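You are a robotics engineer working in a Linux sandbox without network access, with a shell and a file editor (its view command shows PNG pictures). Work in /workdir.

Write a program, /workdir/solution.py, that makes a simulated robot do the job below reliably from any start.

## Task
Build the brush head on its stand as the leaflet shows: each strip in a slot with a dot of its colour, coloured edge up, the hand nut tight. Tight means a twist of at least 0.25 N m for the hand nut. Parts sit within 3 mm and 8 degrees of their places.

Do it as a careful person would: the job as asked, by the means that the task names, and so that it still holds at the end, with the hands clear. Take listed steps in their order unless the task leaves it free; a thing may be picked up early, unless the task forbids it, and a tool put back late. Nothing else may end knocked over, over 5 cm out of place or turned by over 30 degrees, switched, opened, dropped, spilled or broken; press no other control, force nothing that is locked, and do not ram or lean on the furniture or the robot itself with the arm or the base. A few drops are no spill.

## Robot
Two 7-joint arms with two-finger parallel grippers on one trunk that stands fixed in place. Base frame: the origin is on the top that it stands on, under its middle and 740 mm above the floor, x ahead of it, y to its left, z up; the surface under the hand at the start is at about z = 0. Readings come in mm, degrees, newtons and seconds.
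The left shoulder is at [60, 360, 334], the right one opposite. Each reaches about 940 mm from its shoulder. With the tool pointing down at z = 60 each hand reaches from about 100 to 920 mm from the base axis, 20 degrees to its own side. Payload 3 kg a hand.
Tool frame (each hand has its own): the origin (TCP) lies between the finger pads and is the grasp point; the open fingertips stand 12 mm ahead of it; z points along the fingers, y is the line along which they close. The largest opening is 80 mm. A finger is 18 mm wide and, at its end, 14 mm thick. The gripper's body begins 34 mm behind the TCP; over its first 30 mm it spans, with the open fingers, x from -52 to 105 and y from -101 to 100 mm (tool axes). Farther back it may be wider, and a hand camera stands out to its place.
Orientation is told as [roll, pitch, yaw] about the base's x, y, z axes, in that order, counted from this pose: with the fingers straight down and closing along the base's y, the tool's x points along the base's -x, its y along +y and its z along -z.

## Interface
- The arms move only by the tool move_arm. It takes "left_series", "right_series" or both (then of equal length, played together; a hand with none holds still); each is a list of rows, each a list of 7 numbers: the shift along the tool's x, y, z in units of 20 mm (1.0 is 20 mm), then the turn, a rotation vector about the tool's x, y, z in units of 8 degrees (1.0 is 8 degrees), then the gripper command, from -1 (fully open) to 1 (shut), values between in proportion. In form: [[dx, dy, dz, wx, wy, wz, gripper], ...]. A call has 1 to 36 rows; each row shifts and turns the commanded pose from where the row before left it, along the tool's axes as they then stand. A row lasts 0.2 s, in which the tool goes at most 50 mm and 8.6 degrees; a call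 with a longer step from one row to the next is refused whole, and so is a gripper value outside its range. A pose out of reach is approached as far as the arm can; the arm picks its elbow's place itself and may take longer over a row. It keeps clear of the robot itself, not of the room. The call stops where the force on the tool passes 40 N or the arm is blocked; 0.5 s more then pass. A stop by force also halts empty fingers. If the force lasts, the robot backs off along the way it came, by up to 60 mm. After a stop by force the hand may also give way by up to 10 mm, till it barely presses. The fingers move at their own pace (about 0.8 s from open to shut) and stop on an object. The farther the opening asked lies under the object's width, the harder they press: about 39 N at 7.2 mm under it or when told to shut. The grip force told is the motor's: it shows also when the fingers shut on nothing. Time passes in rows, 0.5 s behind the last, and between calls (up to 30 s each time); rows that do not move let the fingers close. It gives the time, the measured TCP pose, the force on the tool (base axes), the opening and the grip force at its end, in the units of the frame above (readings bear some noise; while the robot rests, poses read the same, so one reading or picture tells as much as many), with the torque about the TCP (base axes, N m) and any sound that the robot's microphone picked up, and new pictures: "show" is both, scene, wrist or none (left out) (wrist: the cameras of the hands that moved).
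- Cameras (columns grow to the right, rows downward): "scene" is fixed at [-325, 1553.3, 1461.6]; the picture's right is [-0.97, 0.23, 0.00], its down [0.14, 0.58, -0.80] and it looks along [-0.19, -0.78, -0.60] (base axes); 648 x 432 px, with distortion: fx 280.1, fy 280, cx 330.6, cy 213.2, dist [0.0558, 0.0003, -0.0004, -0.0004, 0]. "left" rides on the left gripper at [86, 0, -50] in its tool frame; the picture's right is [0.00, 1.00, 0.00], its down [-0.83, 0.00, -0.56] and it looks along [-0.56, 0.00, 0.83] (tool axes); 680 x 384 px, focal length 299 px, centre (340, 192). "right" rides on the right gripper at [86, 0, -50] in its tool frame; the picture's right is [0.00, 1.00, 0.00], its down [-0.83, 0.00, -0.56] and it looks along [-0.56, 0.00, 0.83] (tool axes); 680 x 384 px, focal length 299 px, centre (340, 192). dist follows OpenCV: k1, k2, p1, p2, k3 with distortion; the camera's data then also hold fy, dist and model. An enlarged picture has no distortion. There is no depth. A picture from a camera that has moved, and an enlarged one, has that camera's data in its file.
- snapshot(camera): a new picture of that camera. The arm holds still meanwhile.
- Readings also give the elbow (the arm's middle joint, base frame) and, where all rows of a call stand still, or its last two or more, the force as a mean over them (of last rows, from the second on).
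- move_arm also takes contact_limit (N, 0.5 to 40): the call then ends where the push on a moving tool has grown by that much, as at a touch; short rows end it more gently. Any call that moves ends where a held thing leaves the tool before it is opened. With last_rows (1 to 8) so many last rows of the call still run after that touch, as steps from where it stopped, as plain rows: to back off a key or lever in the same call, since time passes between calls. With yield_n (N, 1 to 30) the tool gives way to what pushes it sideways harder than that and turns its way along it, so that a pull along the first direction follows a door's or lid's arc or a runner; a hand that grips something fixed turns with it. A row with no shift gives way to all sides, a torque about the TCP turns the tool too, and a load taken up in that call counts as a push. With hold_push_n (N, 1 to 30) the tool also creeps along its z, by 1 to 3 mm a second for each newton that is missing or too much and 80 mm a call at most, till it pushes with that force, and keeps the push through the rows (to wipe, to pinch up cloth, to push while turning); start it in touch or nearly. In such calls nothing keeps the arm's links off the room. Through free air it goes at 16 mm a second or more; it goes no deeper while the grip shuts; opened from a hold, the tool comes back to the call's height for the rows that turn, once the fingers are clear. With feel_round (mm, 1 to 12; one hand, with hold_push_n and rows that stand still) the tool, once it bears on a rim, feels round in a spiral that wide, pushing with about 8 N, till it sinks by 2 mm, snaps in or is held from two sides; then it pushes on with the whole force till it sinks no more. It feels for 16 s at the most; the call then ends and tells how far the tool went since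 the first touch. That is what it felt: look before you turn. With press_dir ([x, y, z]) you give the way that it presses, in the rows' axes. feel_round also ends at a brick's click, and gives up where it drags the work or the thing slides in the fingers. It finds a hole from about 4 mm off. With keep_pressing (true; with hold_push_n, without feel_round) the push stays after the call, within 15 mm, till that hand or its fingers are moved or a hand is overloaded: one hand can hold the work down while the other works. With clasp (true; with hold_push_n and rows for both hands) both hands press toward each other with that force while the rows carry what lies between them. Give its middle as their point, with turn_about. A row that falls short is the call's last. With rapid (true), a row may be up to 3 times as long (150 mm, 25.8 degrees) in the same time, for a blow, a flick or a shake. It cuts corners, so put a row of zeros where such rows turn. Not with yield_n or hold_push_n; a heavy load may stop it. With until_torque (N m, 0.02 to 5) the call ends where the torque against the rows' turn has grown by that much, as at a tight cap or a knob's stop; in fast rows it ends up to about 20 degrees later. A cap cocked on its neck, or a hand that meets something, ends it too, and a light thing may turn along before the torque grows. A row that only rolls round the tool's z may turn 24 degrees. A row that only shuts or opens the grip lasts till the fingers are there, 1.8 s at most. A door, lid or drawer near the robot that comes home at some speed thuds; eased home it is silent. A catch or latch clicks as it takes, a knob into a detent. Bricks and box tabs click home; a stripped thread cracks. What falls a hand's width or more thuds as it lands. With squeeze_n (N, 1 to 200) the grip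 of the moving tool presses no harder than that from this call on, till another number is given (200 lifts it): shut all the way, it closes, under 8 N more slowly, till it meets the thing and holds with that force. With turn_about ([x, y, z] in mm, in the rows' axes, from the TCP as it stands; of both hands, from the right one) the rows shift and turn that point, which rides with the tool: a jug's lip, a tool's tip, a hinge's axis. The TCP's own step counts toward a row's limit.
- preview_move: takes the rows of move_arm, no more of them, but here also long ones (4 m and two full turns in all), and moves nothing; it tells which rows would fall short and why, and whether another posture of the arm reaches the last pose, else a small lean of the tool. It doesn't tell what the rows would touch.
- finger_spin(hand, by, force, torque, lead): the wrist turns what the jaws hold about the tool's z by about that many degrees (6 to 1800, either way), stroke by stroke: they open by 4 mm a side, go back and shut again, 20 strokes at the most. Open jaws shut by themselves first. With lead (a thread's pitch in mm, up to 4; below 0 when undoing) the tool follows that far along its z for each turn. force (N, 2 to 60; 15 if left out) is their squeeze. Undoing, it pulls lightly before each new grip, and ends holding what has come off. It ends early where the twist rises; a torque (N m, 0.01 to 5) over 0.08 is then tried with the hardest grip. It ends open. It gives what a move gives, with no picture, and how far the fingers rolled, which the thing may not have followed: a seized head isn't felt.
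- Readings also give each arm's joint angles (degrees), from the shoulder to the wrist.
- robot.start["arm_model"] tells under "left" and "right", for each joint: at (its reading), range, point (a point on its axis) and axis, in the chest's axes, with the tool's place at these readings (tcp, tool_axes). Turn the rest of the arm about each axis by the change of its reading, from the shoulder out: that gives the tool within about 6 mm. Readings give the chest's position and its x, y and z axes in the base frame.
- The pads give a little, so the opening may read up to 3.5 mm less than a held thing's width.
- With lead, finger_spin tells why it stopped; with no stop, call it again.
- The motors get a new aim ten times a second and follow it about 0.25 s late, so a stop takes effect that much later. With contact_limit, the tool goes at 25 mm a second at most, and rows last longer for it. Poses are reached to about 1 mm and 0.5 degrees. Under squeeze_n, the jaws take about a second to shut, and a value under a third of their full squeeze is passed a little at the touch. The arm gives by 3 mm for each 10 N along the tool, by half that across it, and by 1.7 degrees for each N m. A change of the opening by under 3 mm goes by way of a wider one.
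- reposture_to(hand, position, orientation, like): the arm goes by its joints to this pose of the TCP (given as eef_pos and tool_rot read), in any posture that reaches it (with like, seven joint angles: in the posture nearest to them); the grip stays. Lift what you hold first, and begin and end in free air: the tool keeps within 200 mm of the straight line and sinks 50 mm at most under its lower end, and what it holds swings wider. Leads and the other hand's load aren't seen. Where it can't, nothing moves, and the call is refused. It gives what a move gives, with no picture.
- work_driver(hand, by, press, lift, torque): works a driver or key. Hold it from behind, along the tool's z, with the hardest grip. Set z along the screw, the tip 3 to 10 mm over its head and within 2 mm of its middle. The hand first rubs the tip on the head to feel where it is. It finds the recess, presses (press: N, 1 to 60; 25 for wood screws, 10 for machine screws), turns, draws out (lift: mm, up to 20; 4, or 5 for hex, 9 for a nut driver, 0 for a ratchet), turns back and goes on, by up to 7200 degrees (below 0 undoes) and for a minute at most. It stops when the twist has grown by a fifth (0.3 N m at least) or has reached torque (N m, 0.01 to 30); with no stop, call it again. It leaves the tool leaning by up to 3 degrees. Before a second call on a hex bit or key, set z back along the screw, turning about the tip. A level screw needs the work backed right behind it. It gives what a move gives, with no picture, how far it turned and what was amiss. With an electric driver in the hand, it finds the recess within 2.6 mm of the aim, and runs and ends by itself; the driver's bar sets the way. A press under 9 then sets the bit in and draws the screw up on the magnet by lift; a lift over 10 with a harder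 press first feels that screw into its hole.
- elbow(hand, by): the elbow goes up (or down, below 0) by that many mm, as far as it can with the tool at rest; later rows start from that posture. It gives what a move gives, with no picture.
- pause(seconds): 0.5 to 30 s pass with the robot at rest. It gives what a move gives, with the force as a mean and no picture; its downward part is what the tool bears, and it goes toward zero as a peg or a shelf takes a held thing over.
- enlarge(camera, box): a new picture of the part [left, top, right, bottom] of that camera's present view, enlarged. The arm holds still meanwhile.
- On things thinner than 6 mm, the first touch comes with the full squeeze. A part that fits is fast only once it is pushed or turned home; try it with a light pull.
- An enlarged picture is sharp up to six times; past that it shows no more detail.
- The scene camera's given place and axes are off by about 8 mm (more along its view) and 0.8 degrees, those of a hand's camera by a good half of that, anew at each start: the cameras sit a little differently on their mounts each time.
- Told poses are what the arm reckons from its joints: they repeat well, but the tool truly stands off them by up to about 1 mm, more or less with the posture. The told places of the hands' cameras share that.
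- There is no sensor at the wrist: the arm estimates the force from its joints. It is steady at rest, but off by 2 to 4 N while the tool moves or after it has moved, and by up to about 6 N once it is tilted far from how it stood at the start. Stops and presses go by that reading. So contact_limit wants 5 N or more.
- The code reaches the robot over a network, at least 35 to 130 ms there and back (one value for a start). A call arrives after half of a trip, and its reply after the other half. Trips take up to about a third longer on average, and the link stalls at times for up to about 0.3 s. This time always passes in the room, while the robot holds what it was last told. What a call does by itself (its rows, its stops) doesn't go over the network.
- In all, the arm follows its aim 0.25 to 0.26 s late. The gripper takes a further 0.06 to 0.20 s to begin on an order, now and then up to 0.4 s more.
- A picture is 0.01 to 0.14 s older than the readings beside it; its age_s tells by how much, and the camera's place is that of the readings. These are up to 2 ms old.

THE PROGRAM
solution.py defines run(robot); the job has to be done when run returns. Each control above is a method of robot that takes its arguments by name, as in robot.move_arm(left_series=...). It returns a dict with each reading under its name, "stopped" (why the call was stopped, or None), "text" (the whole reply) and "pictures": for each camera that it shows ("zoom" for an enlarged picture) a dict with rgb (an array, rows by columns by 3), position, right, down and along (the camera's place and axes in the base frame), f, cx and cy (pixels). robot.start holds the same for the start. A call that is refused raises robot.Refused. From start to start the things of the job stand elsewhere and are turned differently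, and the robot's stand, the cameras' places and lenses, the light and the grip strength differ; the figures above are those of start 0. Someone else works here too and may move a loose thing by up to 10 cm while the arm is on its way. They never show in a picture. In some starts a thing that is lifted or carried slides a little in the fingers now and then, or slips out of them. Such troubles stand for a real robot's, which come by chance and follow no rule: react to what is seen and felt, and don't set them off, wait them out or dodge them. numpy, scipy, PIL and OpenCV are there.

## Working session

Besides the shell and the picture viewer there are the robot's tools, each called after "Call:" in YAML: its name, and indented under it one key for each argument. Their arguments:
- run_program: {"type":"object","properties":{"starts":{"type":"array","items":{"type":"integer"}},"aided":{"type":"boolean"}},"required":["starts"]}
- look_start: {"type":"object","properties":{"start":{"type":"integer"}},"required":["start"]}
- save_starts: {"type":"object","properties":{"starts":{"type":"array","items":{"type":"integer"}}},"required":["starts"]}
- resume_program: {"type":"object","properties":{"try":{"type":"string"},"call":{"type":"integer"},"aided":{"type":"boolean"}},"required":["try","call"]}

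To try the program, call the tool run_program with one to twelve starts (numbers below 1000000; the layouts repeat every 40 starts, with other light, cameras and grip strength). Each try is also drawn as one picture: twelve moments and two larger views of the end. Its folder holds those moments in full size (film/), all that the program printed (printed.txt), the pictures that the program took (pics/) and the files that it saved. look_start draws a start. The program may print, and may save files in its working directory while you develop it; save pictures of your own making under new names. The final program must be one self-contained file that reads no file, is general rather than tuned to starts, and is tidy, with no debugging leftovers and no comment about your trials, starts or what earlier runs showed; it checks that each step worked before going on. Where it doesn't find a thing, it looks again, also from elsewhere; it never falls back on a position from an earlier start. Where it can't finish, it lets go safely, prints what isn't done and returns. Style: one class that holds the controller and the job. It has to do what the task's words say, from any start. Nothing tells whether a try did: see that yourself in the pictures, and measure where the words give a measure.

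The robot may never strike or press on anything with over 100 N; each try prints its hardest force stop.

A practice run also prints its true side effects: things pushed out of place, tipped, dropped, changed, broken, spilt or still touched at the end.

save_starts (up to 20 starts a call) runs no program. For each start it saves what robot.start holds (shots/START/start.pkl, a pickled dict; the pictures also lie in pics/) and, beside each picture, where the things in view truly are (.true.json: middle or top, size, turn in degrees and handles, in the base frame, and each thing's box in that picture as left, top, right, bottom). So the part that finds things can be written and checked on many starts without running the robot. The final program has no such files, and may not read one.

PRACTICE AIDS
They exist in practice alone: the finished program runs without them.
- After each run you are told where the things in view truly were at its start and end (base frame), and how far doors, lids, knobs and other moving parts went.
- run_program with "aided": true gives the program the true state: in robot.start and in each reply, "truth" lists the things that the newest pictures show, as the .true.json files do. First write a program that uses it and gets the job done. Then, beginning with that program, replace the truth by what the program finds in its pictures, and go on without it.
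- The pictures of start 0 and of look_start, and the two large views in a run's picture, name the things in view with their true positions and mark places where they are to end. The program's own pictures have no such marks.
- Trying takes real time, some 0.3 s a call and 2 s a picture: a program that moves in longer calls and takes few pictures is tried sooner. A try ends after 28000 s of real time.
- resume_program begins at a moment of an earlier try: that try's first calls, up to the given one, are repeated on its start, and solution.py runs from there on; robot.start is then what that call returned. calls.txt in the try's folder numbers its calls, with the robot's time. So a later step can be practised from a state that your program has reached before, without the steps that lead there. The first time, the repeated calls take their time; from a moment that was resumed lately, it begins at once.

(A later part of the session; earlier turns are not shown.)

```bash
cd /workdir; cat src/60_grasp.py
```

```text
    # ------------------------------------------------------------------ planning grips

    @staticmethod
    def pinch_line(kind, in_hand):
        """The line of a part, in its own axes, that the pads turn onto their closing line."""
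        closing = in_hand[1, :3]
        if kind in COLOURS or abs(closing[2]) > 0.7:
            return np.sign(closing) * np.eye(3)[np.abs(closing).argmax()]
        return unit(closing * [1, 1, 0])

    def width_in(self, kind, in_hand):
        """The width of a part between the fingers."""
        line = self.pinch_line(kind, in_hand)
        if kind in COLOURS:
            return np.abs(line) @ STRIP
        return ROUND[kind][1] if line[2] else 37.0 if kind == "nut" else 2 * ROUND[kind][0]

    def settled(self, kind, in_hand):
        """The pose that a part takes once the pads have squared and centred it."""
        pose = in_hand @ turn(np.cross(self.pinch_line(kind, in_hand), in_hand[1, :3]), np.degrees(1))
        pose[1, 3] = 0.0
        return pose

    def stances(self, part):
        """The ways to pinch a part: frames with y on the closing line and z upward.

        With each come half the height and half the width of the patch on which the pads can take hold.
        """
        kind, pose = part.kind, part.pose
        if kind in COLOURS:
            turns = [turn(angles, 1) for angles in Rotation.create_group("O").as_rotvec(degrees=True)]
            found = [(pose @ shift(2 * abs(one[1, 1])) @ one, np.abs(one[:3, 2]) @ STRIP / 2,
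                      max(np.abs(one[:3, 0]) @ STRIP / 2 - 10, 2)) for one in turns]
        else:
            radius, height = ROUND[kind]
            uphill = pose @ turn(Z, np.degrees(np.arctan2(pose[2, 1], pose[2, 0])) * (tilt_of(pose) > 1))
            spins = [pose @ turn(Z, spin) for spin in range(0, 360, 45)] if kind == "nut" else [
                uphill @ turn(Z, spin) for spin in range(0, 360, 15)]
            found = [(frame @ turn(Y, 90 * k), *((0, height / 2) if k % 2 else (height / 2, radius / 10)))
                     for frame in spins for k in range(4)]
            found += [(uphill @ turn(Y, 90) @ turn(Z, spin), radius, radius / 3) for spin in (90, -90)]
        return [stance for stance in found if stance[0][2, 2] > 0.6]

    def grips(self, part, stances, pitches, rolls=(0,), short=0.0):
        """Tool poses that pinch a part near its top, or so many mm short of it, in the stances; each with a cost."""
        pad, grips = self.box_points((-9, 0, -10), (9, 0, 12), 2), []
        for pitch, roll, (rank, overlap) in product(pitches, rolls, enumerate(OVERLAPS[part.kind])):
            reach = 12 * np.cos(np.radians(pitch)) + 9 * abs(np.sin(np.radians(pitch)))
            hold = shift(short * np.sign(pitch), 0, reach - overlap) @ turn(Y, pitch) @ turn(X, roll) @ DOWN
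            aside, _, up = apply(hold, pad).T
            for frame, half_height, half_width in stances:
                lean = 180 - tilt_of(frame @ hold)
                if lean < MOST_LEAN + 8 and np.abs(aside[up < -1]).min() < half_width:
                    grips.append((frame @ shift(z=half_height) @ hold,
                                  (0.2 if overlap > 3 else 1.5) * abs(pitch) + 0.12 * lean + 1.2 * abs(roll) + 2.5 * rank + 0.3 * short))
        return grips

    def plan_pick(self, hand, part, grips):
        """Ways to a grip: down from the carrying height to a pose with a view of the part, and on along the fingers."""
        paths, costs = [], []
        for tool, cost in grips:
            view = tool @ shift(z=-75)
            lift = max(CARRY_HEIGHT - view[2, 3], 1.0)
            starts = [shift(z=lift) @ view] + [view @ shift(z=lift / tool[2, 2])] * int(tool[2, 2] > -0.98)
            paths += [[start, view, tool] for start in starts]
            costs += [cost] * len(starts)
        if not paths:
            return []
        opening = min(self.width_in(part.kind, inv(grips[0][0]) @ part.pose) + 13, 80)
        ways = self.plan(hand, paths, costs, opening, part, 2)
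        for way in ways:
            way.opening, way.in_hand = opening, inv(way.path[-1]) @ part.pose
        return ways

    def seats(self, kind):
        """The poses in which the next part of this kind may end on the stand."""
        if kind in COLOURS:
            hub = next(part for part in self.built if part.kind == "hub")
            slots = [hub.pose @ turn(Z, 90 * k + 45 * COLOURS.index(kind)) @ shift(SLOT_RADIUS, 0, -0.25) for k in range(4)]
            return [slot for slot in slots if all(np.linalg.norm(slot[:3, 3] - part.pose[:3, 3]) > 15 for part in self.built)]
        below = COLLAR + sum(ROUND[part.kind][1] for part in self.built if part.kind in ROUND)
        return [self.stand.pose @ shift(z=below + ROUND[kind][1] / 2) @ turn(Z, yaw)
                for yaw in range(0, 360, 90 if kind == "hub" else 30)]

    def release_pose(self, kind, seat, in_hand):
        """The tool's pose when the part is as far down toward its seat as the hand can take it."""
        tool = seat @ inv(in_hand)
        if kind in COLOURS:
            return tool
        if kind == "nut":
            return shift(z=4) @ tool
        fingertips = apply(tool, self.finger_points(0))[:, 2].min()
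        return shift(z=max(self.stand.pose[2, 3] + TIP - 30.5 - tool[2, 3], seat[2, 3] - ROUND[kind][1] / 2 + 2.5 - fingertips, 1)) @ tool

    def mount_path(self, kind, seat, in_hand):
        """The poses from which the hand looks at the stand, hovers over the seat, and lets go."""
        last = self.release_pose(kind, seat, in_hand)
        tip = self.stand.pose[2, 3] + TIP
        lowest = self.part_points(kind, last @ in_hand)[:, 2].min()
        over = shift(z=max(tip + (28 if kind in COLOURS else 45) - lowest, tip + 72 - last[2, 3])) @ last
        eye = (over @ self.mount["left"])[:3, 3]
        target = self.stand.pose[:3, 3] + (SHOULDER - 22 if kind in COLOURS else TIP) * Z
        sight = over[:3, :3] @ np.array([-np.sin(np.radians(22)), 0, np.cos(np.radians(22))])
        return [shift(*(target - eye - sight * (target - eye)[2] / sight[2])) @ over, over, last]

    def plan_mount(self, hand, kind, in_hand):
        """Ways to the stand with the part in the hand, the cramped near slots first; a way's index is that of its seat."""
        if 180 - tilt_of(in_hand) > MOST_PITCH[kind]:
            return []
        seats = self.seats(kind)
        paths, depths = [self.mount_path(kind, seat, in_hand) for seat in seats], np.array(seats)[:, 0, 3]
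        return self.plan(hand, paths, 0.2 * (depths - depths.min()), self.width_in(kind, in_hand) + 6, enough=2)

    def plan_fetch(self, part):
        """Ways to pick the part up with a grip that also serves to mount it."""
        strip, ways = part.kind in COLOURS, []
        stances = [stance for stance in self.stances(part) if stance[0][:3, 2] @ part.pose[:3, 2] > 0.9]
        groups = [(stances, 0.0)]
        if strip:
            groups = [([stance for stance in stances if side * stance[0][:3, 0] @ part.pose[:3, 0] > 0.9], 3.0 - 3 * side) for side in (1, -1)]
        for pitch in (0, 6, -6, 12, -12, 20, -20, 32, -32):
            for stances, penalty in groups:
                if abs(pitch) > MOST_PITCH[part.kind] - 3 or (ways and min(way.cost for way in ways) < 0.3 * abs(pitch) + penalty + 14):
                    continue
                for hand in HANDS:
                    picks = self.plan_pick(hand, part, self.grips(part, stances, [pitch], (0, 5, -5, 10, -10) if strip else (0,)))
                    mounts = picks and self.plan_mount(hand, part.kind, self.settled(part.kind, picks[0].in_hand))
                    for way in picks if mounts else ():
                        way.cost += penalty + mounts[0].cost
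                        ways.append(way)
        return sorted(ways, key=lambda way: way.cost)

    @staticmethod
    def awkwardness(kind, up):
        """A cost for the further grips that a part needs when it rests with this direction of its own upward."""
        if kind in COLOURS:
            return (22, 40, 0 if up[2] > 0 else 60)[np.abs(up).argmax()]
        return 22 if abs(up[2]) < 0.7 else 44 * (up[2] < 0 and kind in ("hub", "nut"))

    def rests(self, kind, in_hand):
        """The ways to put a part down at the origin: the tool's pose, the pose that the part falls into, and a cost."""
        line = self.pinch_line(kind, in_hand)
        across = np.cross(line, X if line[2] else Z)
        hand = np.vstack([self.finger_points(0), self.palm_points() + 1.5 * Z])
        rests = []
        for up in (across, -across, np.cross(line, across), np.cross(across, line)):
            if kind in COLOURS:
                spare = 15 if up[1] else 4
            else:
                spare = 42 if line[2] or (up[2] and kind != "hub") else 20 * abs(up[2])
            x, _, z = in_hand[:3, :3] @ up
            pitch = np.degrees(np.arctan2(x, -z))
            for lean in np.unique(np.array([-1, -0.7, -0.35, 0, 0.35, 0.7, 1] if spare > 15 else [-1, 0, 1]) * spare):
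                if abs(wrap(pitch + lean)) <= MOST_LEAN:
                    tool, rest = turn(Y, pitch + lean) @ DOWN, turn(Y, pitch) @ DOWN @ in_hand
                    tool = shift(*-(tool @ in_hand)[:3, 3]) @ shift(z=0.3 + self.drop_of(kind, tool @ in_hand)) @ tool
                    rest[:3, 3] = self.drop_of(kind, rest) * Z
                    fall = max(1.6 - apply(tool, hand)[:, 2].min(), 0)
                    if fall < (2 if spare == 4 else 10):
                        rests.append((shift(z=fall) @ tool, rest, self.awkwardness(kind, up) + fall
                                      + abs(lean) * (1.5 if spare == 4 else 0.35) + 0.1 * abs(wrap(pitch + lean))))
        return rests

    def free_spots(self, part):
        """Level places on the board or before it where there is room to grip the part, with their costs."""
        places = [(x, y, height) for x, height in ((-88, BOARD_TOP), (-175, 0)) for y in range(-240, 241, 30)]
        spots = apply(self.board, np.array(places + [(x, y, BOARD_TOP) for x in (-40, 0, 40) for y in (-244, 244)], float))
        room = self.gap(spots + 4 * Z, self.fixtures() + self.things([part]) + [self.plate()] + self.body())
        room -= 38 if part.kind in COLOURS else ROUND[part.kind][0]
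        away = np.array([np.linalg.norm(spots[:, :2] - self.arm[hand].shoulder[:2], axis=1) for hand in HANDS])
        handy = [(away[i] > 310) & (away[i] < 700) & (away[1 - i] > 235) for i, hand in enumerate(HANDS) if hand in self.builders]
        good = np.any(handy, 0) & (room > 8) & (np.linalg.norm(spots[:, :2] - self.stand.pose[:2, 3], axis=1) > 135)
        return [(spot, 0.3 * max(40 - gap, 0) + BOARD_TOP - spot[2]) for spot, gap in zip(spots[good], room[good])]

    def plan_set_down(self, hand, part, in_hand, enough=1):
        """Ways to put a part on a free spot; each tells how the part will rest there."""
        options, spots = [], self.free_spots(part)
        for (tool, rest, price), yaw in product(self.rests(part.kind, in_hand), range(0, 360, 30)):
            last = turn(Z, yaw) @ tool
            near, lift = shift(z=55) @ last, CARRY_HEIGHT - 55 - last[2, 3]
            for start in [shift(z=lift) @ near] + [near @ shift(z=lift / last[2, 2])] * int(last[2, 2] > -0.98):
                options += [(shift(*spot) @ np.array([start, near, last]), cost + price, shift(*spot) @ turn(Z, yaw) @ rest)
                            for spot, cost in spots]
        if not options:
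            return []
        paths, costs, rests = zip(*options)
        ways = self.plan(hand, paths, costs, min(self.width_in(part.kind, in_hand) + 11, 80), part, enough)
        for way in ways:
            way.rest = rests[way.index]
        return ways

    def plan_shift(self, part, worst=np.inf):
        """Ways to pick the part up with any grip from which it can be set down for less than the worst cost."""
        kind, ways, prices = part.kind, [], {}
        rolls = (0, 8, -8) if kind in COLOURS + ("ring",) else (0,)
        pitches = [side * pitch for pitch in (0, 15, 27, 38, 46, 52) for side in (1, -1)][1:]
        for short in (0, 6, 11, 15, 18):
            groups = {}
            for tool, cost in self.grips(part, self.stances(part), pitches[short > 0:], rolls, short):
                in_hand = self.settled(kind, inv(tool) @ part.pose)
                key = (*np.round(in_hand[:3, 3]), *np.round(10 * in_hand[:3, 2 * (kind in ROUND):3]).ravel())
                if key not in prices:
                    prices[key] = min((price for _, _, price in self.rests(kind, in_hand)), default=np.inf)
                if prices[key] < worst:
                    groups.setdefault(self.width_in(kind, in_hand), []).append((tool, cost + prices[key]))
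            for way in (way for grips in groups.values() for hand in HANDS for way in self.plan_pick(hand, part, grips)):
                for put in self.plan_set_down(way.hand, part, self.settled(kind, way.in_hand)):
                    worst = min(worst, self.awkwardness(kind, put.rest[2, :3]) + 18)
                    way.cost += put.cost
                    ways.append(way)
            if ways and worst < 20:
                break
        return sorted(ways, key=lambda way: way.cost)

    def outlook(self, kind, rest):
        """The cost of fetching a part that rests so, or at least of turning it further toward upright."""
        part = estimate(rest, np.ones(6), kind)
        ways = self.plan_fetch(part) or self.plan_shift(part, self.awkwardness(kind, rest[2, :3]))
        return ways[0].cost if ways else 200.0

    def choose_set_down(self, part):
        """The way to put the held part down that is best together with the grip after it, or None."""
        tried = []
        for way in self.plan_set_down(part.hand, part, part.in_hand, 24):
            if tried and (len(tried) == 8 or way.cost + 20 > min(other.cost for other in tried)):
                break
            if not any(np.allclose(way.rest, other.rest, atol=0.1) for other in tried):
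                way.cost += self.outlook(part.kind, way.rest)
                tried.append(way)
        return min(tried, key=lambda way: way.cost, default=None)

    def pulls(self, part):
        """The best few level shifts that are open to a part, each with a cost by how many grips it then allows."""
        points, middle = self.part_points(part.kind, part.pose), part.pose[:3, 3]
        solids = self.fixtures() + self.things([part]) + self.ground()
        deepest = min(self.gap(points, solids).min(), 0) - 2
        grips = self.grips(part, self.stances(part), (0, 15, -15, 27, -27, 46, -46))
        tools = np.array([tool for tool, _ in grips[::1 + len(grips) // 100]])
        opening = min(self.width_in(part.kind, shift() if part.kind in ROUND else turn(Z, 90)) + 13, 80)
        pulls = []
        for length, heading in product((22, 50, 90, 140), range(0, 360, 15)):
            pull = length * (self.board @ turn(Z, heading))[:3, 0]
            if self.on_bench(middle + pull) and self.gap(points + np.linspace(0, 1, 20)[:, None, None] * pull, solids).min() > deepest:
                free = (shift(*pull) @ tools)[np.isfinite(self.hand_cost(shift(*pull) @ tools, opening, part)), None]
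                count = sum(np.isfinite(self.arm_cost(hand, free)[0]).sum() for hand in HANDS) if len(free) else 0
                pulls.append((pull, 0.08 * length - 10 * np.log(0.1 + count)))
        return sorted(pulls, key=lambda entry: entry[1])[:12]

    def plan_drag(self, part):
        """Ways to press one fingertip on a part that allows no grip, and to slide it to where there is more room."""
        if part.kind in COLOURS:
            up = np.abs(part.pose[2, :3]).argmax()
            spots = np.insert(list(product((-0.6, 0, 0.6), repeat=2)), up, np.sign(part.pose[2, up]), 1) * STRIP / 2
        else:
            spots = self.polygon((ROUND[part.kind][0] + 9) / 2, 8) + np.sign(part.pose[2, 2]) * ROUND[part.kind][1] / 2 * Z
        tools, costs = [], []
        for spot, pitch, yaw, side in product(spots, (0, 20, -20, 32, -32, 40, 48), range(0, 360, 15), (47, -47)):
            tool = turn(Z, yaw) @ turn(Y, pitch) @ DOWN
            tools.append(shift(*apply(part.pose, spot[None])[0] - tool[:3, :3] @ [-9 * np.sign(pitch), side, 12]) @ tool)
            costs.append(0.2 * abs(pitch) + 0.2 * np.linalg.norm(spot))
        free = np.flatnonzero(np.isfinite(self.hand_cost(np.array(tools), 80, part)))
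        options = [([shift(z=CARRY_HEIGHT - tools[i][2, 3]) @ tools[i], shift(z=25) @ tools[i], tools[i], shift(*pull) @ tools[i]],
                    costs[i] + cost) for pull, cost in self.pulls(part) for i in free]
        ways = [way for hand in HANDS if options for way in self.plan(hand, *zip(*options), 80, part, 1)]
        return sorted(ways, key=lambda way: way.cost)

    # ------------------------------------------------------------------ handling parts

    def forget(self, part):
        self.loose = [other for other in self.loose if other is not part]
        self.last_seen = part.pose[:3, 3]

    def look_again(self, hand, part):
        """Measures a loose part from close by, taking its height as known; tells whether it still lies as it did."""
        before, fits = part.pose, []
        self.settle(hand)
        shot = self.close_shot(hand, before[:3, 3], 50 if part.kind in COLOURS + ("hub",) else 42)
        self.forget(part)
        for pose, reaches in ((before, (1.5, 1.0, 0.7)), (self.rank_poses(shot, part.kind, [before], 8)[0][1], (2.5, 1.5, 1.0, 0.7))):
            fits.append(estimate(pose, (2, 2, 2, 3, 3, 4), part.kind))
            self.fit([shot], fits[-1:], reaches)
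        fresh = fits[1] if fits[1].share > fits[0].share + 0.05 else fits[0]
        unmoved = np.linalg.norm(fresh.pose[:3, 3] - before[:3, 3]) < 3
        if not self.is_seen([shot], fresh, 0.5 if unmoved else 0.75) or abs(fresh.pose[2, 3] - before[2, 3]) > 5:
            return False
        fresh.pose[:3, 3] = self.cast(shot, self.project(shot, fresh.pose[:3, 3]), before[2, 3])[0]
        flat = [one for one in self.laid_flat([shot], shot, fresh, 11) if abs(one.pose[2, 3] - before[2, 3]) < 3]
        fresh = max([fresh] + flat, key=self.merit)
        self.turn_right_way(shot, fresh)
        part.kind, part.pose = fresh.kind, fresh.pose
        self.loose.append(part)
        return True

    def holds(self):
        """Whether a part is still between the fingers; if it has gone, it is taken to be somewhere below."""
        part = self.held
        if part is None:
            return False
        if "thud" in self.now["text"]:
            self.settle(part.hand)
        if abs(self.now[part.hand + "_opening"] - self.width_in(part.kind, part.in_hand) + 1) < 5.5:
            return True
        part.pose, self.held = self.tcp(part.hand) @ part.in_hand, None
        self.forget(part)
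        self.set_jaws(part.hand, min(self.width_in(part.kind, part.in_hand) + 11, 80))
        return False

    def corrected_grip(self, part, way, planned):
        """The planned grip moved to where the part now shows, or None if the grip needs a new plan."""
        moved = part.pose[:3, 3] - planned[:3, 3]
        axis, was = part.pose[:3, 2], planned[:3, 2]
        if part.kind in ("ring", "flange", "washer"):
            axis = axis * np.sign(axis @ was)
        grip = shift(*moved) @ way.path[-1]
        if part.kind in COLOURS + ("nut",):
            grip = part.pose @ inv(way.in_hand)
        swivel = Rotation.from_matrix((inv(way.path[-1]) @ grip)[:3, :3]).magnitude()
        if np.linalg.norm(moved) > 8 or axis @ was < 0.992 or swivel > 0.15:
            return None
        options = [shift(z=lift) @ grip for lift in (0, 0.5, 1, 1.5, 2)]
        return next((option for option in options if np.isfinite(self.hand_cost(option, way.opening, part, 1.0))), None)

    def close_in(self, hand, part, grip):
        """Brings the open fingers round a part, down to its floor if it is thin; tells whether nothing was in their way."""
        if not (self.move(hand, grip @ shift(z=-(24 + OVERLAPS[part.kind][0])), 20) and self.home_in(hand, grip, 4, contact_limit=10)):
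            return False
        top = part.pose[2, 3] + self.drop_of(part.kind, part.pose)
        if top - apply(grip, self.finger_points(0))[:, 2].min() < 3.5:
            self.home_in(hand, shift(z=-2) @ grip, 0.7, contact_limit=5)
        return True

    def lift(self, hand, part):
        """Shuts the fingers on a part and raises it; tells whether it came free."""
        part.hand, part.origin = hand, self.tcp(hand)
        part.in_hand = self.settled(part.kind, inv(part.origin) @ part.pose)
        if part.kind == "nut" and np.linalg.norm(part.pose[:2, 3] - self.stand.pose[:2, 3]) < 6:
            self.spin(hand, -1, 2 * FIRM)
        self.set_jaws(hand, 0)
        self.held, lifted = part, shift(z=36) @ self.aim[hand]
        lifted = lifted if self.in_reach(hand, [lifted]) else self.aim[hand] @ shift(z=-45)
        if self.holds() and (self.move(hand, lifted, 5, contact_limit=16) or "left the tool" in (self.now["stopped"] or "")):
            self.rise(hand)
            return True
        if self.holds():
            self.let_go()
        return False

    def pick(self, part, way):
        """Follows a planned way to the part and lifts it; tells whether the part is in the hand."""
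        hand, planned = way.hand, part.pose
        self.set_jaws(hand, way.opening)
        if not self.enter(way):
            return False
        if self.move(hand, way.path[1]) and self.look_again(hand, part):
            grip = self.corrected_grip(part, way, planned)
            if grip is None:
                self.setbacks.append((hand, way.path[-1]))
                return False
            if self.close_in(hand, part, grip) and self.lift(hand, part):
                return self.holds()
        self.setbacks.append((hand, way.path[-1]))
        self.forget(part)
        self.move(hand, self.aim[hand] @ shift(z=-40), 12)
        return False

    def look_in_hand(self):
        """Measures how the part sits between the fingers; tells whether that worked."""
        part, hand = self.held, self.held.hand
        tool = self.tcp(hand)
        shot = self.close_shot(hand, (tool @ part.in_hand)[:3, 3], {"hub": 44, "red": 42, "blue": 42, "flange": 30}.get(part.kind, 26))
        fresh = estimate(tool @ part.in_hand, (2, 2, 2, 4, 4, 4), part.kind)
        self.fit([shot], [fresh], (2.5, 1.5, 0.8, 0.5))
        if fresh.share < 0.85:
            poses = [tool @ shift(z=depth) @ turn(Y, pitch) @ part.in_hand @ turn(Z, spin)
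                     for depth in (-4, 0, 4, 8) for pitch in range(-40, 41, 8)
                     for spin in {"hub": (-9, 0, 9), "nut": (-15, 0, 15)}.get(part.kind, [0])]
            other = self.best_fits(shot, part.kind, poses, 8, (3, 3, 3, 6, 6, 6))[0]
            fresh = other if other.seen ** 0.5 * (other.share - 0.52) > fresh.seen ** 0.5 * (fresh.share - 0.5) else fresh
        if fresh.share < 0.5 or fresh.seen < 22:
            return False
        if part.kind in COLOURS + ("hub",) and fresh.share > 0.75:
            self.turn_right_way(shot, fresh)
        part.kind, part.in_hand = fresh.kind, inv(tool) @ fresh.pose
        return True

    def let_go(self):
        """Opens the fingers and notes where the part was left."""
        part, self.held = self.held, None
        part.pose = self.tcp(part.hand) @ part.in_hand
        self.forget(part)
        self.set_jaws(part.hand, self.width_in(part.kind, part.in_hand) + (7 if part.kind in COLOURS else 11))

    def set_down(self):
        """Puts the part in the hand on a free spot and looks how it lies there."""
        part, hand = self.held, self.held.hand
        for attempt in range(8):
            way = self.choose_set_down(part) if self.holds() else None
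            if way is None:
                break
            if not (self.enter(way) and self.move(hand, way.path[1], 25) and self.holds()):
                continue
            start, near, last = way.path
            self.settle(hand)
            before = part.in_hand
            if self.holds() and self.look_in_hand() and part.in_hand[:3, 2] @ before[:3, 2] < 0.995 and attempt < 4:
                continue
            if self.move(hand, shift(z=16) @ last, 10, contact_limit=8):
                self.move(hand, last, 2, contact_limit=6)
            if self.holds() and (self.tcp(hand)[2, 3] < last[2, 3] + 9 or attempt == 7):
                self.let_go()
                self.setbacks.append((hand, last))
                self.move(hand, self.aim[hand] @ shift(z=-35), 8)
                self.move(hand, start)
                self.examine(part.kind, way.rest[:3, 3], 3, estimate(way.rest, np.ones(6), part.kind))
                return
            self.setbacks += [(hand, last @ turn(Z, yaw)) for yaw in range(0, 360, 30)]
            self.move(hand, near, 15)
        if self.holds():
            self.put_back()

    def put_back(self):
        """The last resort for a part that finds no free spot: lowers it where it came from, till it touches."""
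        hand, origin = self.held.hand, self.held.origin
        above = shift(z=CARRY_HEIGHT - origin[2, 3]) @ origin
        if not (self.in_reach(hand, [above, origin]) and self.move(hand, above, 25)):
            above = self.aim[hand]
        self.move(hand, shift(z=-above[2, 3]) @ above, 5, contact_limit=7)
        if self.holds():
            self.let_go()
        self.move(hand, above, 15)

    def drag(self, part, way):
        """Slides a part along the planned way with a light press of a fingertip, and looks where it has got to."""
        hand, (start, over, touch, end) = way.hand, way.path
        self.set_jaws(hand, 80)
        if not self.enter(way):
            return
        if (self.move(hand, over, 25) and not self.home_in(hand, shift(z=-4) @ touch, 2, contact_limit=5)
                and self.tcp(hand)[2, 3] < touch[2, 3] + 3 and self.home_in(hand, shift(z=-2.2) @ self.tcp(hand), 2)):
            self.move(hand, end @ inv(touch) @ self.aim[hand], 5, contact_limit=12)
        pull = (self.tcp(hand) - touch)[:3, 3] * [1, 1, 0]
        self.move(hand, shift(*pull) @ start, 20)
        self.setbacks.append((hand, touch))
        self.forget(part)
        self.last_seen = self.last_seen + pull
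        self.examine(part.kind, self.last_seen, 3, estimate(shift(*pull) @ part.pose, np.ones(6), part.kind))

    def shift_part(self, part):
        """Brings a part that lies awkwardly to a place where it lies better."""
        ways = self.plan_shift(part)
        if ways:
            if self.pick(part, ways[0]):
                self.look_in_hand()
                self.set_down()
            return
        ways = self.plan_drag(part)
        if ways:
            self.drag(part, ways[0])
        else:
            self.forget(part)
```

```bash
cd /workdir; cat dev/x_probe4.py; cat /tmp/p1.py; cat dev/hook.py; ls; ls runs 2>/dev/null | tail -20
```

```text
def run(robot):
    s = BrushHeadJob.__new__(BrushHeadJob); s.robot = robot; s.now = robot.start; s.parked = set()
    hand = min(HANDS, key=lambda h: s.now[h + '_eef_pos'][2])
    s.aim = {h: s.tcp(h) for h in HANDS}; s.jaw = {h: s.now[h + '_opening'] for h in HANDS}
    def truth(): return {t['name']: t for t in robot.snapshot(camera=hand)['truth']}
    def yaws():
        y = truth(); return [int(y[n]['yaw']) if n in y else None for n in ('hand nut', 'thick washer', 'spacer ring', 'slotted hub', 'dressing stand')]
    def tq(n=6): return np.mean([robot.pause(seconds=0.5)[hand + '_ft_torque'][2] for _ in range(n)])
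    home = yaw_of(s.tcp(hand)); xy = s.tcp(hand)[:2, 3]
    def regrip(off=0):
        s.set_jaws(hand, 52); y = yaws()
        pose = turn(Z, home + wrap(y[0] - home, 45) + off + 180) @ DOWN; pose[:3, 3] = *xy, 158
        s.move(hand, pose, 5); s.set_jaws(hand, 0)
        return y
    def steps(seq, n=6, **k):
        y0 = yaw_of(s.tcp(hand)); n0 = yaws()[0]; out = []; w = s.now[hand + '_opening']
        for a in seq:
            s.move(hand, s.aim[hand] @ turn(Z, a), **k); first = s.now[hand + '_ft_torque'][2]; stop = '!' * bool(s.now['stopped'])
            out.append('%.1f%s:%.0f:%.2f:%.1f' % (-wrap(yaw_of(s.tcp(hand)) - y0), stop, -wrap(yaws()[0] - n0), tq(n), s.now[hand + '_opening']))
        print('w%.1f' % w, ' '.join(out), yaws())
    probe(**locals())
def probe(s, hand, regrip, steps, yaws, tq, **_):
    print(yaws(), s.joints(hand), s.tcp(hand)[:3, 3])
    s.move(hand, s.aim[hand] @ turn(Z, -90)); s.move(hand, s.aim[hand] @ turn(Z, 3)); print('zero', tq(10))
    s.set_jaws(hand, 0); steps([3] * 28, 4)
    s.set_jaws(hand, 52); s.move(hand, s.aim[hand] @ turn(Z, -60)); s.move(hand, s.aim[hand] @ turn(Z, 3)); print('zero', tq(10))
    s.set_jaws(hand, 0); steps([3] * 18, 4)
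import time as _time, traceback as _tb, pickle as _pk, builtins as _bi
np.set_printoptions(precision=1, suppress=True, linewidth=200)
_K = {'end flange': 'flange', 'hand nut': 'nut', 'slotted hub': 'hub', 'spacer ring': 'ring', 'thick washer': 'washer',
      'red brush strip': 'red', 'blue brush strip': 'blue', 'dressing stand': 'stand'}
def _vec(p): return np.array([*p[:3, 3], *Rotation.from_matrix(p[:3, :3]).as_rotvec(degrees=True)])
def _fmt(v):
    if isinstance(v, Record):
        if hasattr(v, 'kind'): return '<%s %s t%.0f y%.0f s%.2f/%d>' % (v.kind, v.pose[:3, 3], tilt_of(v.pose), yaw_of(v.pose), v.share, v.seen)
        if hasattr(v, 'path'): return '<way %s c%.0f %s lean%.0f yaw%.0f>' % (v.hand, v.cost, v.path[-1][:3, 3], 180 - tilt_of(v.path[-1]), yaw_of(v.path[-1] @ DOWN))
        if hasattr(v, 'image'): return '<shot %s>' % getattr(v, 'n', '')
        return '<rec>'
    if isinstance(v, np.ndarray): return str(v[:3, 3]) if v.shape == (4, 4) else str(v) if v.size < 8 else '<arr>'
    if isinstance(v, (list, tuple)): return '[%d: %s]' % (len(v), _fmt(v[0])) if len(v) > 3 else '(' + ','.join(map(_fmt, v)) + ')'
    if isinstance(v, float): return '%.2f' % v
    return str(v)
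class DevJob(BrushHeadJob):
    def __init__(s, robot):
        s.log = open('log.txt', 'w'); s.depth = 0; s.truth = {}; s.nshot = 0; s.ncall = 0; s.last_truth = []
        class P:
            Refused = robot.Refused; start = robot.start
            def __getattr__(_, n):
                def f(**k):
                    s.ncall += 1
                    try: o = getattr(robot, n)(**k)
                    except robot.Refused as e: s.say('REFUSED', n, str(e)[:200]); raise
                    if o.get('truth'): s.last_truth = o['truth']
                    if n == 'preview_move':
                        if 'fall short' in o['text']: s.say('preview', o['text'][:200].replace('\n', ' '))
                    else:
                        snd = [l for l in o['text'].split('\n') if 'sound' in l or 'heard' in l]
                        if o.get('stopped') or snd:
                            h = k.get('hand') or ('left' if 'left_series' in k else 'right')
                            s.say('  !', n, o.get('stopped'), snd, o[h + '_eef_pos'], o[h + '_force'], o[h + '_opening'])
                    return o
                return f
        super().__init__(P())
    def say(s, *a): _bi.print('%6.1f %4d' % (s.now['t'], s.ncall), ' ' * s.depth, *a, file=s.log, flush=True)
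    def shot(s, hand, picture):
        r = super().shot(hand, picture); s.nshot += 1; r.n = s.nshot; r.truth = s.last_truth
        d = dict(vars(r)); d['image'] = np.asarray(picture['rgb'], np.uint8)
        d['state'] = dict(lens=s.lens, stand=s.stand, board=s.board, leaflet=s.leaflet, loose=s.loose, built=s.built, held=s.held, wood=s.wood,
                          parked=s.parked, builders=s.builders, now={k: v for k, v in s.now.items() if k not in ('pictures', 'arm_model', 'truth')})
        _pk.dump(d, open('s%03d.pkl' % r.n, 'wb'))
        return r
    def fit(s, shots, parts, reaches, also=()):
        super().fit(shots, parts, reaches, also)
        if len(shots) <= 2 and len(parts) == 1:
            p = parts[0]; near = [t for t in shots[0].truth if _K.get(t['name']) == p.kind]
            c = p.pose[:3, 3] + (73 * Z if p.kind == 'stand' else 0)
            t = min(near, key=lambda t: np.linalg.norm(c - t['centre'])) if near else None
            s.say('fit', [x.n for x in shots], _fmt(p), 'd', _vec(inv(p.prior) @ p.pose), '' if t is None else 'err %s t%s' % (c - t['centre'], t.get('tilt')))
            s.fits.append(([x.n for x in shots], p.kind, p.pose.copy(), p.share))
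    fits = []
def _traced(name):
    inner = getattr(DevJob, name)
    def f(s, *a, **k):
        t0 = _time.process_time(); quiet = name in _QUIET
        if not quiet: s.say('>', name, *map(_fmt, a))
        s.depth += 1
        try: r = inner(s, *a, **k)
        finally: s.depth -= 1
        extra = ''
        if name == 'look_in_hand' and s.held is not None: extra = _vec(DOWN @ s.held.in_hand)
        if name in ('holds', 'set_jaws'): extra = (s.now['left_opening'], s.now['right_opening'])
        if name == 'move': extra = (s.now[a[0] + '_eef_pos'], s.now[a[0] + '_force'])
        if name in ('holds', 'in_reach') and r or name == 'move' and r and not k: return r
        s.say('=' if quiet else '<', name, *(map(_fmt, a) if quiet else ()), '->', _fmt(r), extra, '(%.1fs)' % (_time.process_time() - t0))
        return r
    setattr(DevJob, name, f)
_QUIET = 'plan_drag choose_set_down plan_fetch plan_shift plan_mount plan_set_down go_look go_see spot_kit spot_leaflet holds move enter stays_in_reach is_seen swing'.split()
for _n in _QUIET + ('find_kit calibrate survey clear_the_way do_step examine search pick look_again look_in_hand mount_held lower_onto '
                    'close_in lift drag leave_on_stand check_seat find_on_stand set_down shift_part look_at_stand look_at_hub spin withdraw').split() + globals().get('_MORE', []):
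    if hasattr(DevJob, _n): _traced(_n)
def run(robot):
    job = DevJob(robot)
    _pk.dump({k: v for k, v in robot.start.items()}, open('start.pkl', 'wb'))
    try: job.run()
    except Exception: job.say(_tb.format_exc()); print(_tb.format_exc()[-600:])
    _pk.dump(job.fits, open('fits.pkl', 'wb'))
    print('t=%.0f calls=%d shots=%d cpu=%.0f' % (job.now['t'], job.ncall, job.nshot, _time.process_time()))
dev
pics
runs
shots
solution.py
src
start0
tab.py
tab2.py
025_start81
025_start82
025_start83
025_start84
025_start85
025_start86
025_start87
025_start88
025_start89
026_start121
026_start123
026_start124
026_start127
026_start128
026_start139
026_start150
026_start156
027_start156
028_start156
029_start139
```

```bash
cd /workdir; for r in 027_start156 028_start156 029_start139; do echo == $r; cat runs/$r/printed.txt | cut -c1-1500; done; grep -h "finger_spin" runs/02[56]_*/log.txt | cut -c1-260
```

```text
== 027_start156
{'name': 'hand nut', 'centre': [365.0, 95.0, 152.0], 'size': [40.0, 38.0, 16.0], 'yaw': 174.0, 'tilt': 0, 'foot_top_z': [144.0, 160.0]} [365.4, 95.5, 159.5] the twist at the wrist rose to the torque asked for
zero 0.11 j7 -115.1 grip 41.5 38.6 [174.0, 119.0, 109.0, 90.0, -90.0]
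-0.0:-0:-0.13 -0.6:-1:-0.10 -1.3:-2:-0.12 -2.1:-3:-0.11 -2.9:-3:0.01 -3.5:-4:0.01 | open 38.6 [178.0, 119.0, 109.0, 90.0, -90.0]
-5.5:-6:-0.04 -7.4:-8:-0.03 -9.4:-10:-0.08 -11.5:-12:-0.10 -13.6:-14:-0.12 -15.6:-16:-0.10 -17.6:-19:-0.13 -19.8:-21:-0.07 -21.8:-23:-0.09 -23.7:-25:-0.12 | open 38.6 [-161.0, 120.0, 109.0, 91.0, -90.0]
-22.7:-24:0.03 -20.6:-22:0.04 -18.8:-20:0.08 -16.7:-18:0.10 -14.9:-16:0.14 -12.6:-16:0.08 -10.8:-16:-0.01 -8.8:-16:0.06 -6.9:-14:0.08 -4.9:-12:0.14 -3.0:-10:0.16 | open 37.7 [-176.0, 119.0, 109.0, 90.0, -90.0]
-2.1:-9:0.18 -1.0:-8:0.10 -0.1:-8:0.17 0.8:-7:0.12 1.8:-6:0.18 2.8:-5:0.12 4.0:-4:0.13 4.7:-3:0.18 5.9:-2:0.23 | open 37.7 [176.0, 118.0, 108.0, 90.0, -90.0]
6.4:-3:-0.06 5.5:-4:-0.15 4.6:-5:-0.11 3.6:-6:-0.05 2.6:-7:-0.04 1.5:-8:-0.06 0.5:-9:-0.00 -0.5:-10:-0.07 -1.6:-11:-0.06 -2.5:-12:-0.03 -3.7:-13:-0.08 -4.7:-14:-0.09 | open 37.7 [-172.0, 119.0, 109.0, 90.0, -90.0]
-6.8:-16:-0.12 -8.8:-18:-0.08 -10.7:-20:-0.06 -12.7:-22:-0.07 -14.8:-24:-0.08 -16.7:-26:-0.04 -19.0:-28:-0.09 -21.0:-30:-0.11 | open 37.7 [-156.0, 119.0, 109.0, 90.0, -90.0]
== 028_start156
[174, 119, 124, 90, -90] -0.06000000000000001
w38.6 2.4:1:0.19:38.4 5.7:1:0.12:38.2 8.6:1:0.23:37.7 11.0:3:0.44:37.7 13.8:5:0.47:37.7 [168, 118, 124, 90, -90]
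w38.6 2.5:-0:0.39:38.4 5.8:-0:0.23:37.9 8.1:-0:0.47:37.7 10.4:2:0.57:37.7 13.5:5:0.50:37.7 [163, 118, 123, 89, -91]
w38.6 2.5:-0:0.26:38.4 5.8:-0:0.11:37.9 8.2:-0:0.40:37.7 10.3:1:0.49:37.7 13.2:4:0.51:37.7 [159, 118, 123, 89, -91]
w38.6 2.5:-0:0.16:38.4 5.7:1:0.03:37.9 8.2:1:0.40:37.7 10.2:1:0.58:37.7 13.1:3:0.60:37.7 [155, 117, 123, 89, -91]
w38.6 2.3:-0:0.21:38.4 5.6:-0:0.05:37.9 7.7:-0:0.41:37.7 9.8:1:0.70:37.7 12.7:3:0.71:37.7 [152, 117, 122, 88, -91]
w38.6 -0.0:-0:-0.19:38.6 -0.8:-0:-0.07:38.6 -1.6:-1:-0.25:38.6 -2.7:-2:-0.13:38.6 -3.5:-3:-0.27:38.6 -4.6:-4:-0.24:38.6 -5.7:-5:-0.12:38.9 -6.6:-5:-0.21:38.9 -9.2:-8:-0.27:38.9 -12.3:-11:-0.19:38.9 -15.7:-14:-0.11:38.9 -18.7:-17:-0.09:38.9 -21.7:-20:-0.05:38.9 -25.0:-23:-0.03:38.9 [176, 118, 123, 89, -91]
== 029_start139
[102, -78, -61, -90, -90] [  24.9   -0.7   21.   149.1    0.5   31.4 -105.5] [365.3  45.3 159.9]
zero 0.14200000000000004
w39.1 2.5:-0:0.07:39.1 5.6:-0:-0.03:38.8 8.5:-0:-0.12:38.4 11.9:-0:-0.08:37.7 13.8:-0:0.26:37.7 16.9:2:0.31:37.7 19.9:3:0.20:38.1 23.1:4:0.28:38.4 26.0:4:0.25:38.8 29.1:5:0.24:39.1 32.2:5:0.22:39.4 35.5:5:0.08:39.4 38.1:5:0.05:39.4 41.4:6:0.16:39.4 44.7:6:0.08:39.1 47.4:6:0.16:38.8 50.5:6:0.07:38.4 53.9:5:0.06:37.7 56.0:6:0.24:37.7 59.0:6:0.28:38.1 61.7:7:0.38:38.4 64.9:7:0.38:38.8 68.0:8:0.45:39.1 71.0:8:0.42:39.4 74.1:8:0.33:39.4 77.4:8:0.26:39.4 80.5:8:0.10:39.4 83.4:8:0.13:39.1 [94, -79, -61, -91, -91]
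zero 0.101
w38.4 2.2:-0:0.43:38.8 5.1:1:0.36:38.8 8.3:1:0.35:39.1 11.3:1:0.21:39.4 14.5:2:0.29:39.4 17.5:2:0.22:39.4 20.4:2:0.15:39.1 23.4:2:0.14:38.8 26.8:2:0.02:38.4 29.7:2:-0.05:38.1 32.3:2:0.27:37.7 34.9:2:0.34:37.7 37.9:2:0.39:38.4 41.0:3:0.36:38.8 44.4:3:0.27:39.1 47.2:3:0.32:39.1 50.4:4:0.28:39.4 53.6:4:0.15:39.4 [90, -80, -62, -92, -92]
 973.3  638        ! finger_spin the twist at the wrist rose to the torque asked for [] [316.7, 45.0, 158.9] [-1.9, 0.6, 1.1] 57.6
 886.7  635        ! finger_spin the twist at the wrist rose to the torque asked for [] [365.5, 95.3, 159.7] [1.4, 1.1, -0.4] 59.4
 865.5  574        ! finger_spin it turns too hard, or the strokes slip, at about 0.45 N m [] [364.8, 95.0, 157.5] [0.6, 0.8, -0.1] 58.2
1143.7  720        ! finger_spin the twist at the wrist rose to the torque asked for [] [364.7, 44.8, 155.8] [0.6, -1.0, 1.1] 58.3
 931.7  617        ! finger_spin the twist at the wrist rose to the torque asked for [] [365.5, 194.9, 157.8] [-0.2, -0.4, 0.2] 59.3
 941.2  600        ! finger_spin the twist at the wrist rose to the torque asked for [] [366.9, 94.9, 163.1] [-1.5, 0.4, 1.7] 58.5
 917.7  623        ! finger_spin the twist at the wrist rose to the torque asked for [] [365.3, 94.4, 158.2] [0.2, -0.1, 1.9] 59.8
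 866.4  612        ! finger_spin the twist at the wrist rose to the torque asked for [] [364.5, 94.9, 161.7] [0.9, -1.8, -0.1] 58.3
 874.2  610        ! finger_spin the twist at the wrist rose to the torque asked for [] [365.4, 96.3, 159.6] [-0.9, -1.0, 0.8] 57.7
1568.1  963        ! finger_spin the arm has no room for the strokes [] [315.1, 144.9, 167.0] [-1.4, 0.8, 0.5] 37.8
1651.5 1012         ! finger_spin it has come off its thread and is still held [] [314.6, 145.3, 173.6] [0.6, 1.0, -1.8] 37.8
1872.8 1061        ! finger_spin the twist at the wrist rose to the torque asked for [] [315.4, 144.5, 158.9] [-0.2, 1.0, 0.1] 57.7
 605.9  351       ! finger_spin the twist at the wrist rose to the torque asked for [] [364.0, 95.2, 159.6] [0.2, -0.9, 0.2] 57.5
 761.1  361       ! finger_spin the grip shut on nothing [] [334.5, 98.1, 163.8] [0.1, -2.3, 1.3] 0.0
 784.0  363       ! finger_spin the jaws are shut, and hold nothing [] [334.5, 98.1, 163.8] [0.0, -2.0, 1.5] 0.0
 786.1  365       ! finger_spin the jaws are shut, and hold nothing [] [334.5, 98.1, 163.8] [0.1, -1.9, 1.0] 0.0
 788.2  367       ! finger_spin the jaws are shut, and hold nothing [] [334.5, 98.1, 163.8] [0.0, -2.2, 0.8] 0.0
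 790.4  369       ! finger_spin the jaws are shut, and hold nothing [] [334.5, 98.1, 163.8] [0.0, -2.4, 0.7] 0.0
 792.5  371       ! finger_spin the jaws are shut, and hold nothing [] [334.5, 98.1, 163.8] [0.3, -2.5, 0.1] 0.0
 576.8  326       ! finger_spin it turns too hard, or the strokes slip, at about 0.45 N m [] [364.9, 195.1, 160.2] [-2.1, -1.4, -2.3] 58.0
 614.5  330       ! finger_spin the twist at the wrist rose to the torque asked for [] [365.0, 194.8, 160.1] [1.2, -1.7, 0.4] 59.8
 695.9  334       ! finger_spin it turns too hard, or the strokes slip, at about 0.58 N m [] [365.3, 195.4, 161.6] [0.3, -2.5, -1.0] 60.5
 724.4  336       ! finger_spin it turns too hard, or the strokes slip, at about 0.59 N m [] [364.9, 195.4, 161.8] [-1.9, -0.1, -2.1] 60.1
 600.9  327       ! finger_spin the twist at the wrist rose to the torque asked for [] [365.0, 95.0, 159.5] [0.6, 0.0, -0.2] 57.4
 714.8  335       ! finger_spin the grip shut on nothing [] [396.0, 129.3, 171.4] [2.1, 0.4, -0.1] 0.0
 746.0  337       ! finger_spin the jaws are shut, and hold nothing [] [396.0, 129.3, 171.4] [2.3, 0.6, 0.1] 0.0
 748.2  339       ! finger_spin the jaws are shut, and hold nothing [] [396.0, 129.3, 171.4] [2.6, 0.9, -0.1] 0.0
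 750.5  341       ! finger_spin the jaws are shut, and hold nothing [] [396.0, 129.3, 171.4] [2.3, 0.8, 0.2] 0.0
 752.7  343       ! finger_spin the jaws are shut, and hold nothing [] [396.0, 129.3, 171.4] [2.5, 0.2, -0.2] 0.0
 754.9  345       ! finger_spin the jaws are shut, and hold nothing [] [396.0, 129.3, 171.4] [2.3, 0.4, 0.0] 0.0
 757.1  347       ! finger_spin the jaws are shut, and hold nothing [] [396.0, 129.3, 171.4] [2.6, 0.6, -0.2] 0.0
 638.0  382       ! finger_spin the twist at the wrist rose to the torque asked for [] [364.5, 95.3, 159.2] [0.0, -1.8, 2.1] 57.6
 687.3  386       ! finger_spin the twist at the wrist rose to the torque asked for [] [365.3, 93.8, 159.3] [0.0, -1.3, 2.1] 58.7
 816.0  394       ! finger_spin the grip shut on nothing [] [387.8, 80.3, 161.9] [-1.3, 0.2, 2.4] 0.0
 836.9  396       ! finger_spin the jaws are shut, and hold nothing [] [387.8, 80.3, 161.9] [-1.2, 0.4, 2.3] 0.0
 839.0  398       ! finger_spin the jaws are shut, and hold nothing [] [387.8, 80.3, 161.9] [-1.2, 0.1, 2.8] 0.0
 841.3  400       ! finger_spin the jaws are shut, and hold nothing [] [387.8, 80.3, 161.9] [-1.4, 0.1, 2.5] 0.0
 843.5  402       ! finger_spin the jaws are shut, and hold nothing [] [387.8, 80.3, 161.9] [-1.3, 0.4, 2.5] 0.0
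 629.8  361       ! finger_spin the twist at the wrist rose to the torque asked for [] [365.2, 95.1, 160.6] [-2.0, -1.0, -1.2] 57.8
 851.7  375       ! finger_spin the grip shut on nothing [] [364.7, 125.9, 166.1] [-1.7, 1.3, 0.1] 0.0
 876.2  377       ! finger_spin the jaws are shut, and hold nothing [] [364.7, 125.9, 166.1] [-2.1, 2.4, 0.1] 0.0
 878.3  379       ! finger_spin the jaws are shut, and hold nothing [] [364.7, 125.9, 166.2] [-2.3, 2.4, 0.7] 0.0
 880.4  381       ! finger_spin the jaws are shut, and hold nothing [] [364.7, 125.9, 166.2] [-2.3, 2.1, 1.1] 0.0
 717.7  412       ! finger_spin it turns too hard, or the strokes slip, at about 0.38 N m [] [364.9, 45.1, 158.4] [0.4, -4.0, 2.7] 57.8
 795.6  418       ! finger_spin the grip shut on nothing [] [333.5, 47.4, 156.2] [-0.4, -1.2, 2.2] 0.0
 826.5  420       ! finger_spin the jaws are shut, and hold nothing [] [333.5, 47.4, 156.2] [-0.3, -1.3, 2.3] 0.0
 828.6  422       ! finger_spin the jaws are shut, and hold nothing [] [333.5, 47.4, 156.2] [-0.2, -1.3, 2.0] 0.0
 830.7  424       ! finger_spin the jaws are shut, and hold nothing [] [333.5, 47.4, 156.2] [-0.2, -1.2, 1.5] 0.0
 832.9  426       ! finger_spin the jaws are shut, and hold nothing [] [333.5, 47.4, 156.2] [-0.6, -1.2, 1.6] 0.0
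 835.0  428       ! finger_spin the jaws are shut, and hold nothing [] [333.5, 47.4, 156.2] [-0.3, -1.1, 1.4] 0.0
 837.1  430       ! finger_spin the jaws are shut, and hold nothing [] [333.5, 47.4, 156.2] [-0.4, -1.4, 1.1] 0.0
 839.2  432       ! finger_spin the jaws are shut, and hold nothing [] [333.5, 47.4, 156.2] [-0.2, -1.5, 1.2] 0.0
 580.8  333       ! finger_spin the twist at the wrist rose to the torque asked for [] [365.1, 45.1, 160.7] [1.6, 0.0, 2.4] 57.8
 735.7  345       ! finger_spin it turns too hard, or the strokes slip, at about 0.61 N m [] [364.1, 44.2, 166.8] [-0.6, 2.0, 1.4] 57.8
 588.0  336       ! finger_spin the twist at the wrist rose to the torque asked for [] [365.2, 95.6, 159.5] [-1.9, -0.5, 0.3] 60.2
 692.4  344       ! finger_spin the twist at the wrist rose to the torque asked for [] [364.5, 95.7, 164.7] [-1.6, 1.1, 0.6] 58.6
```

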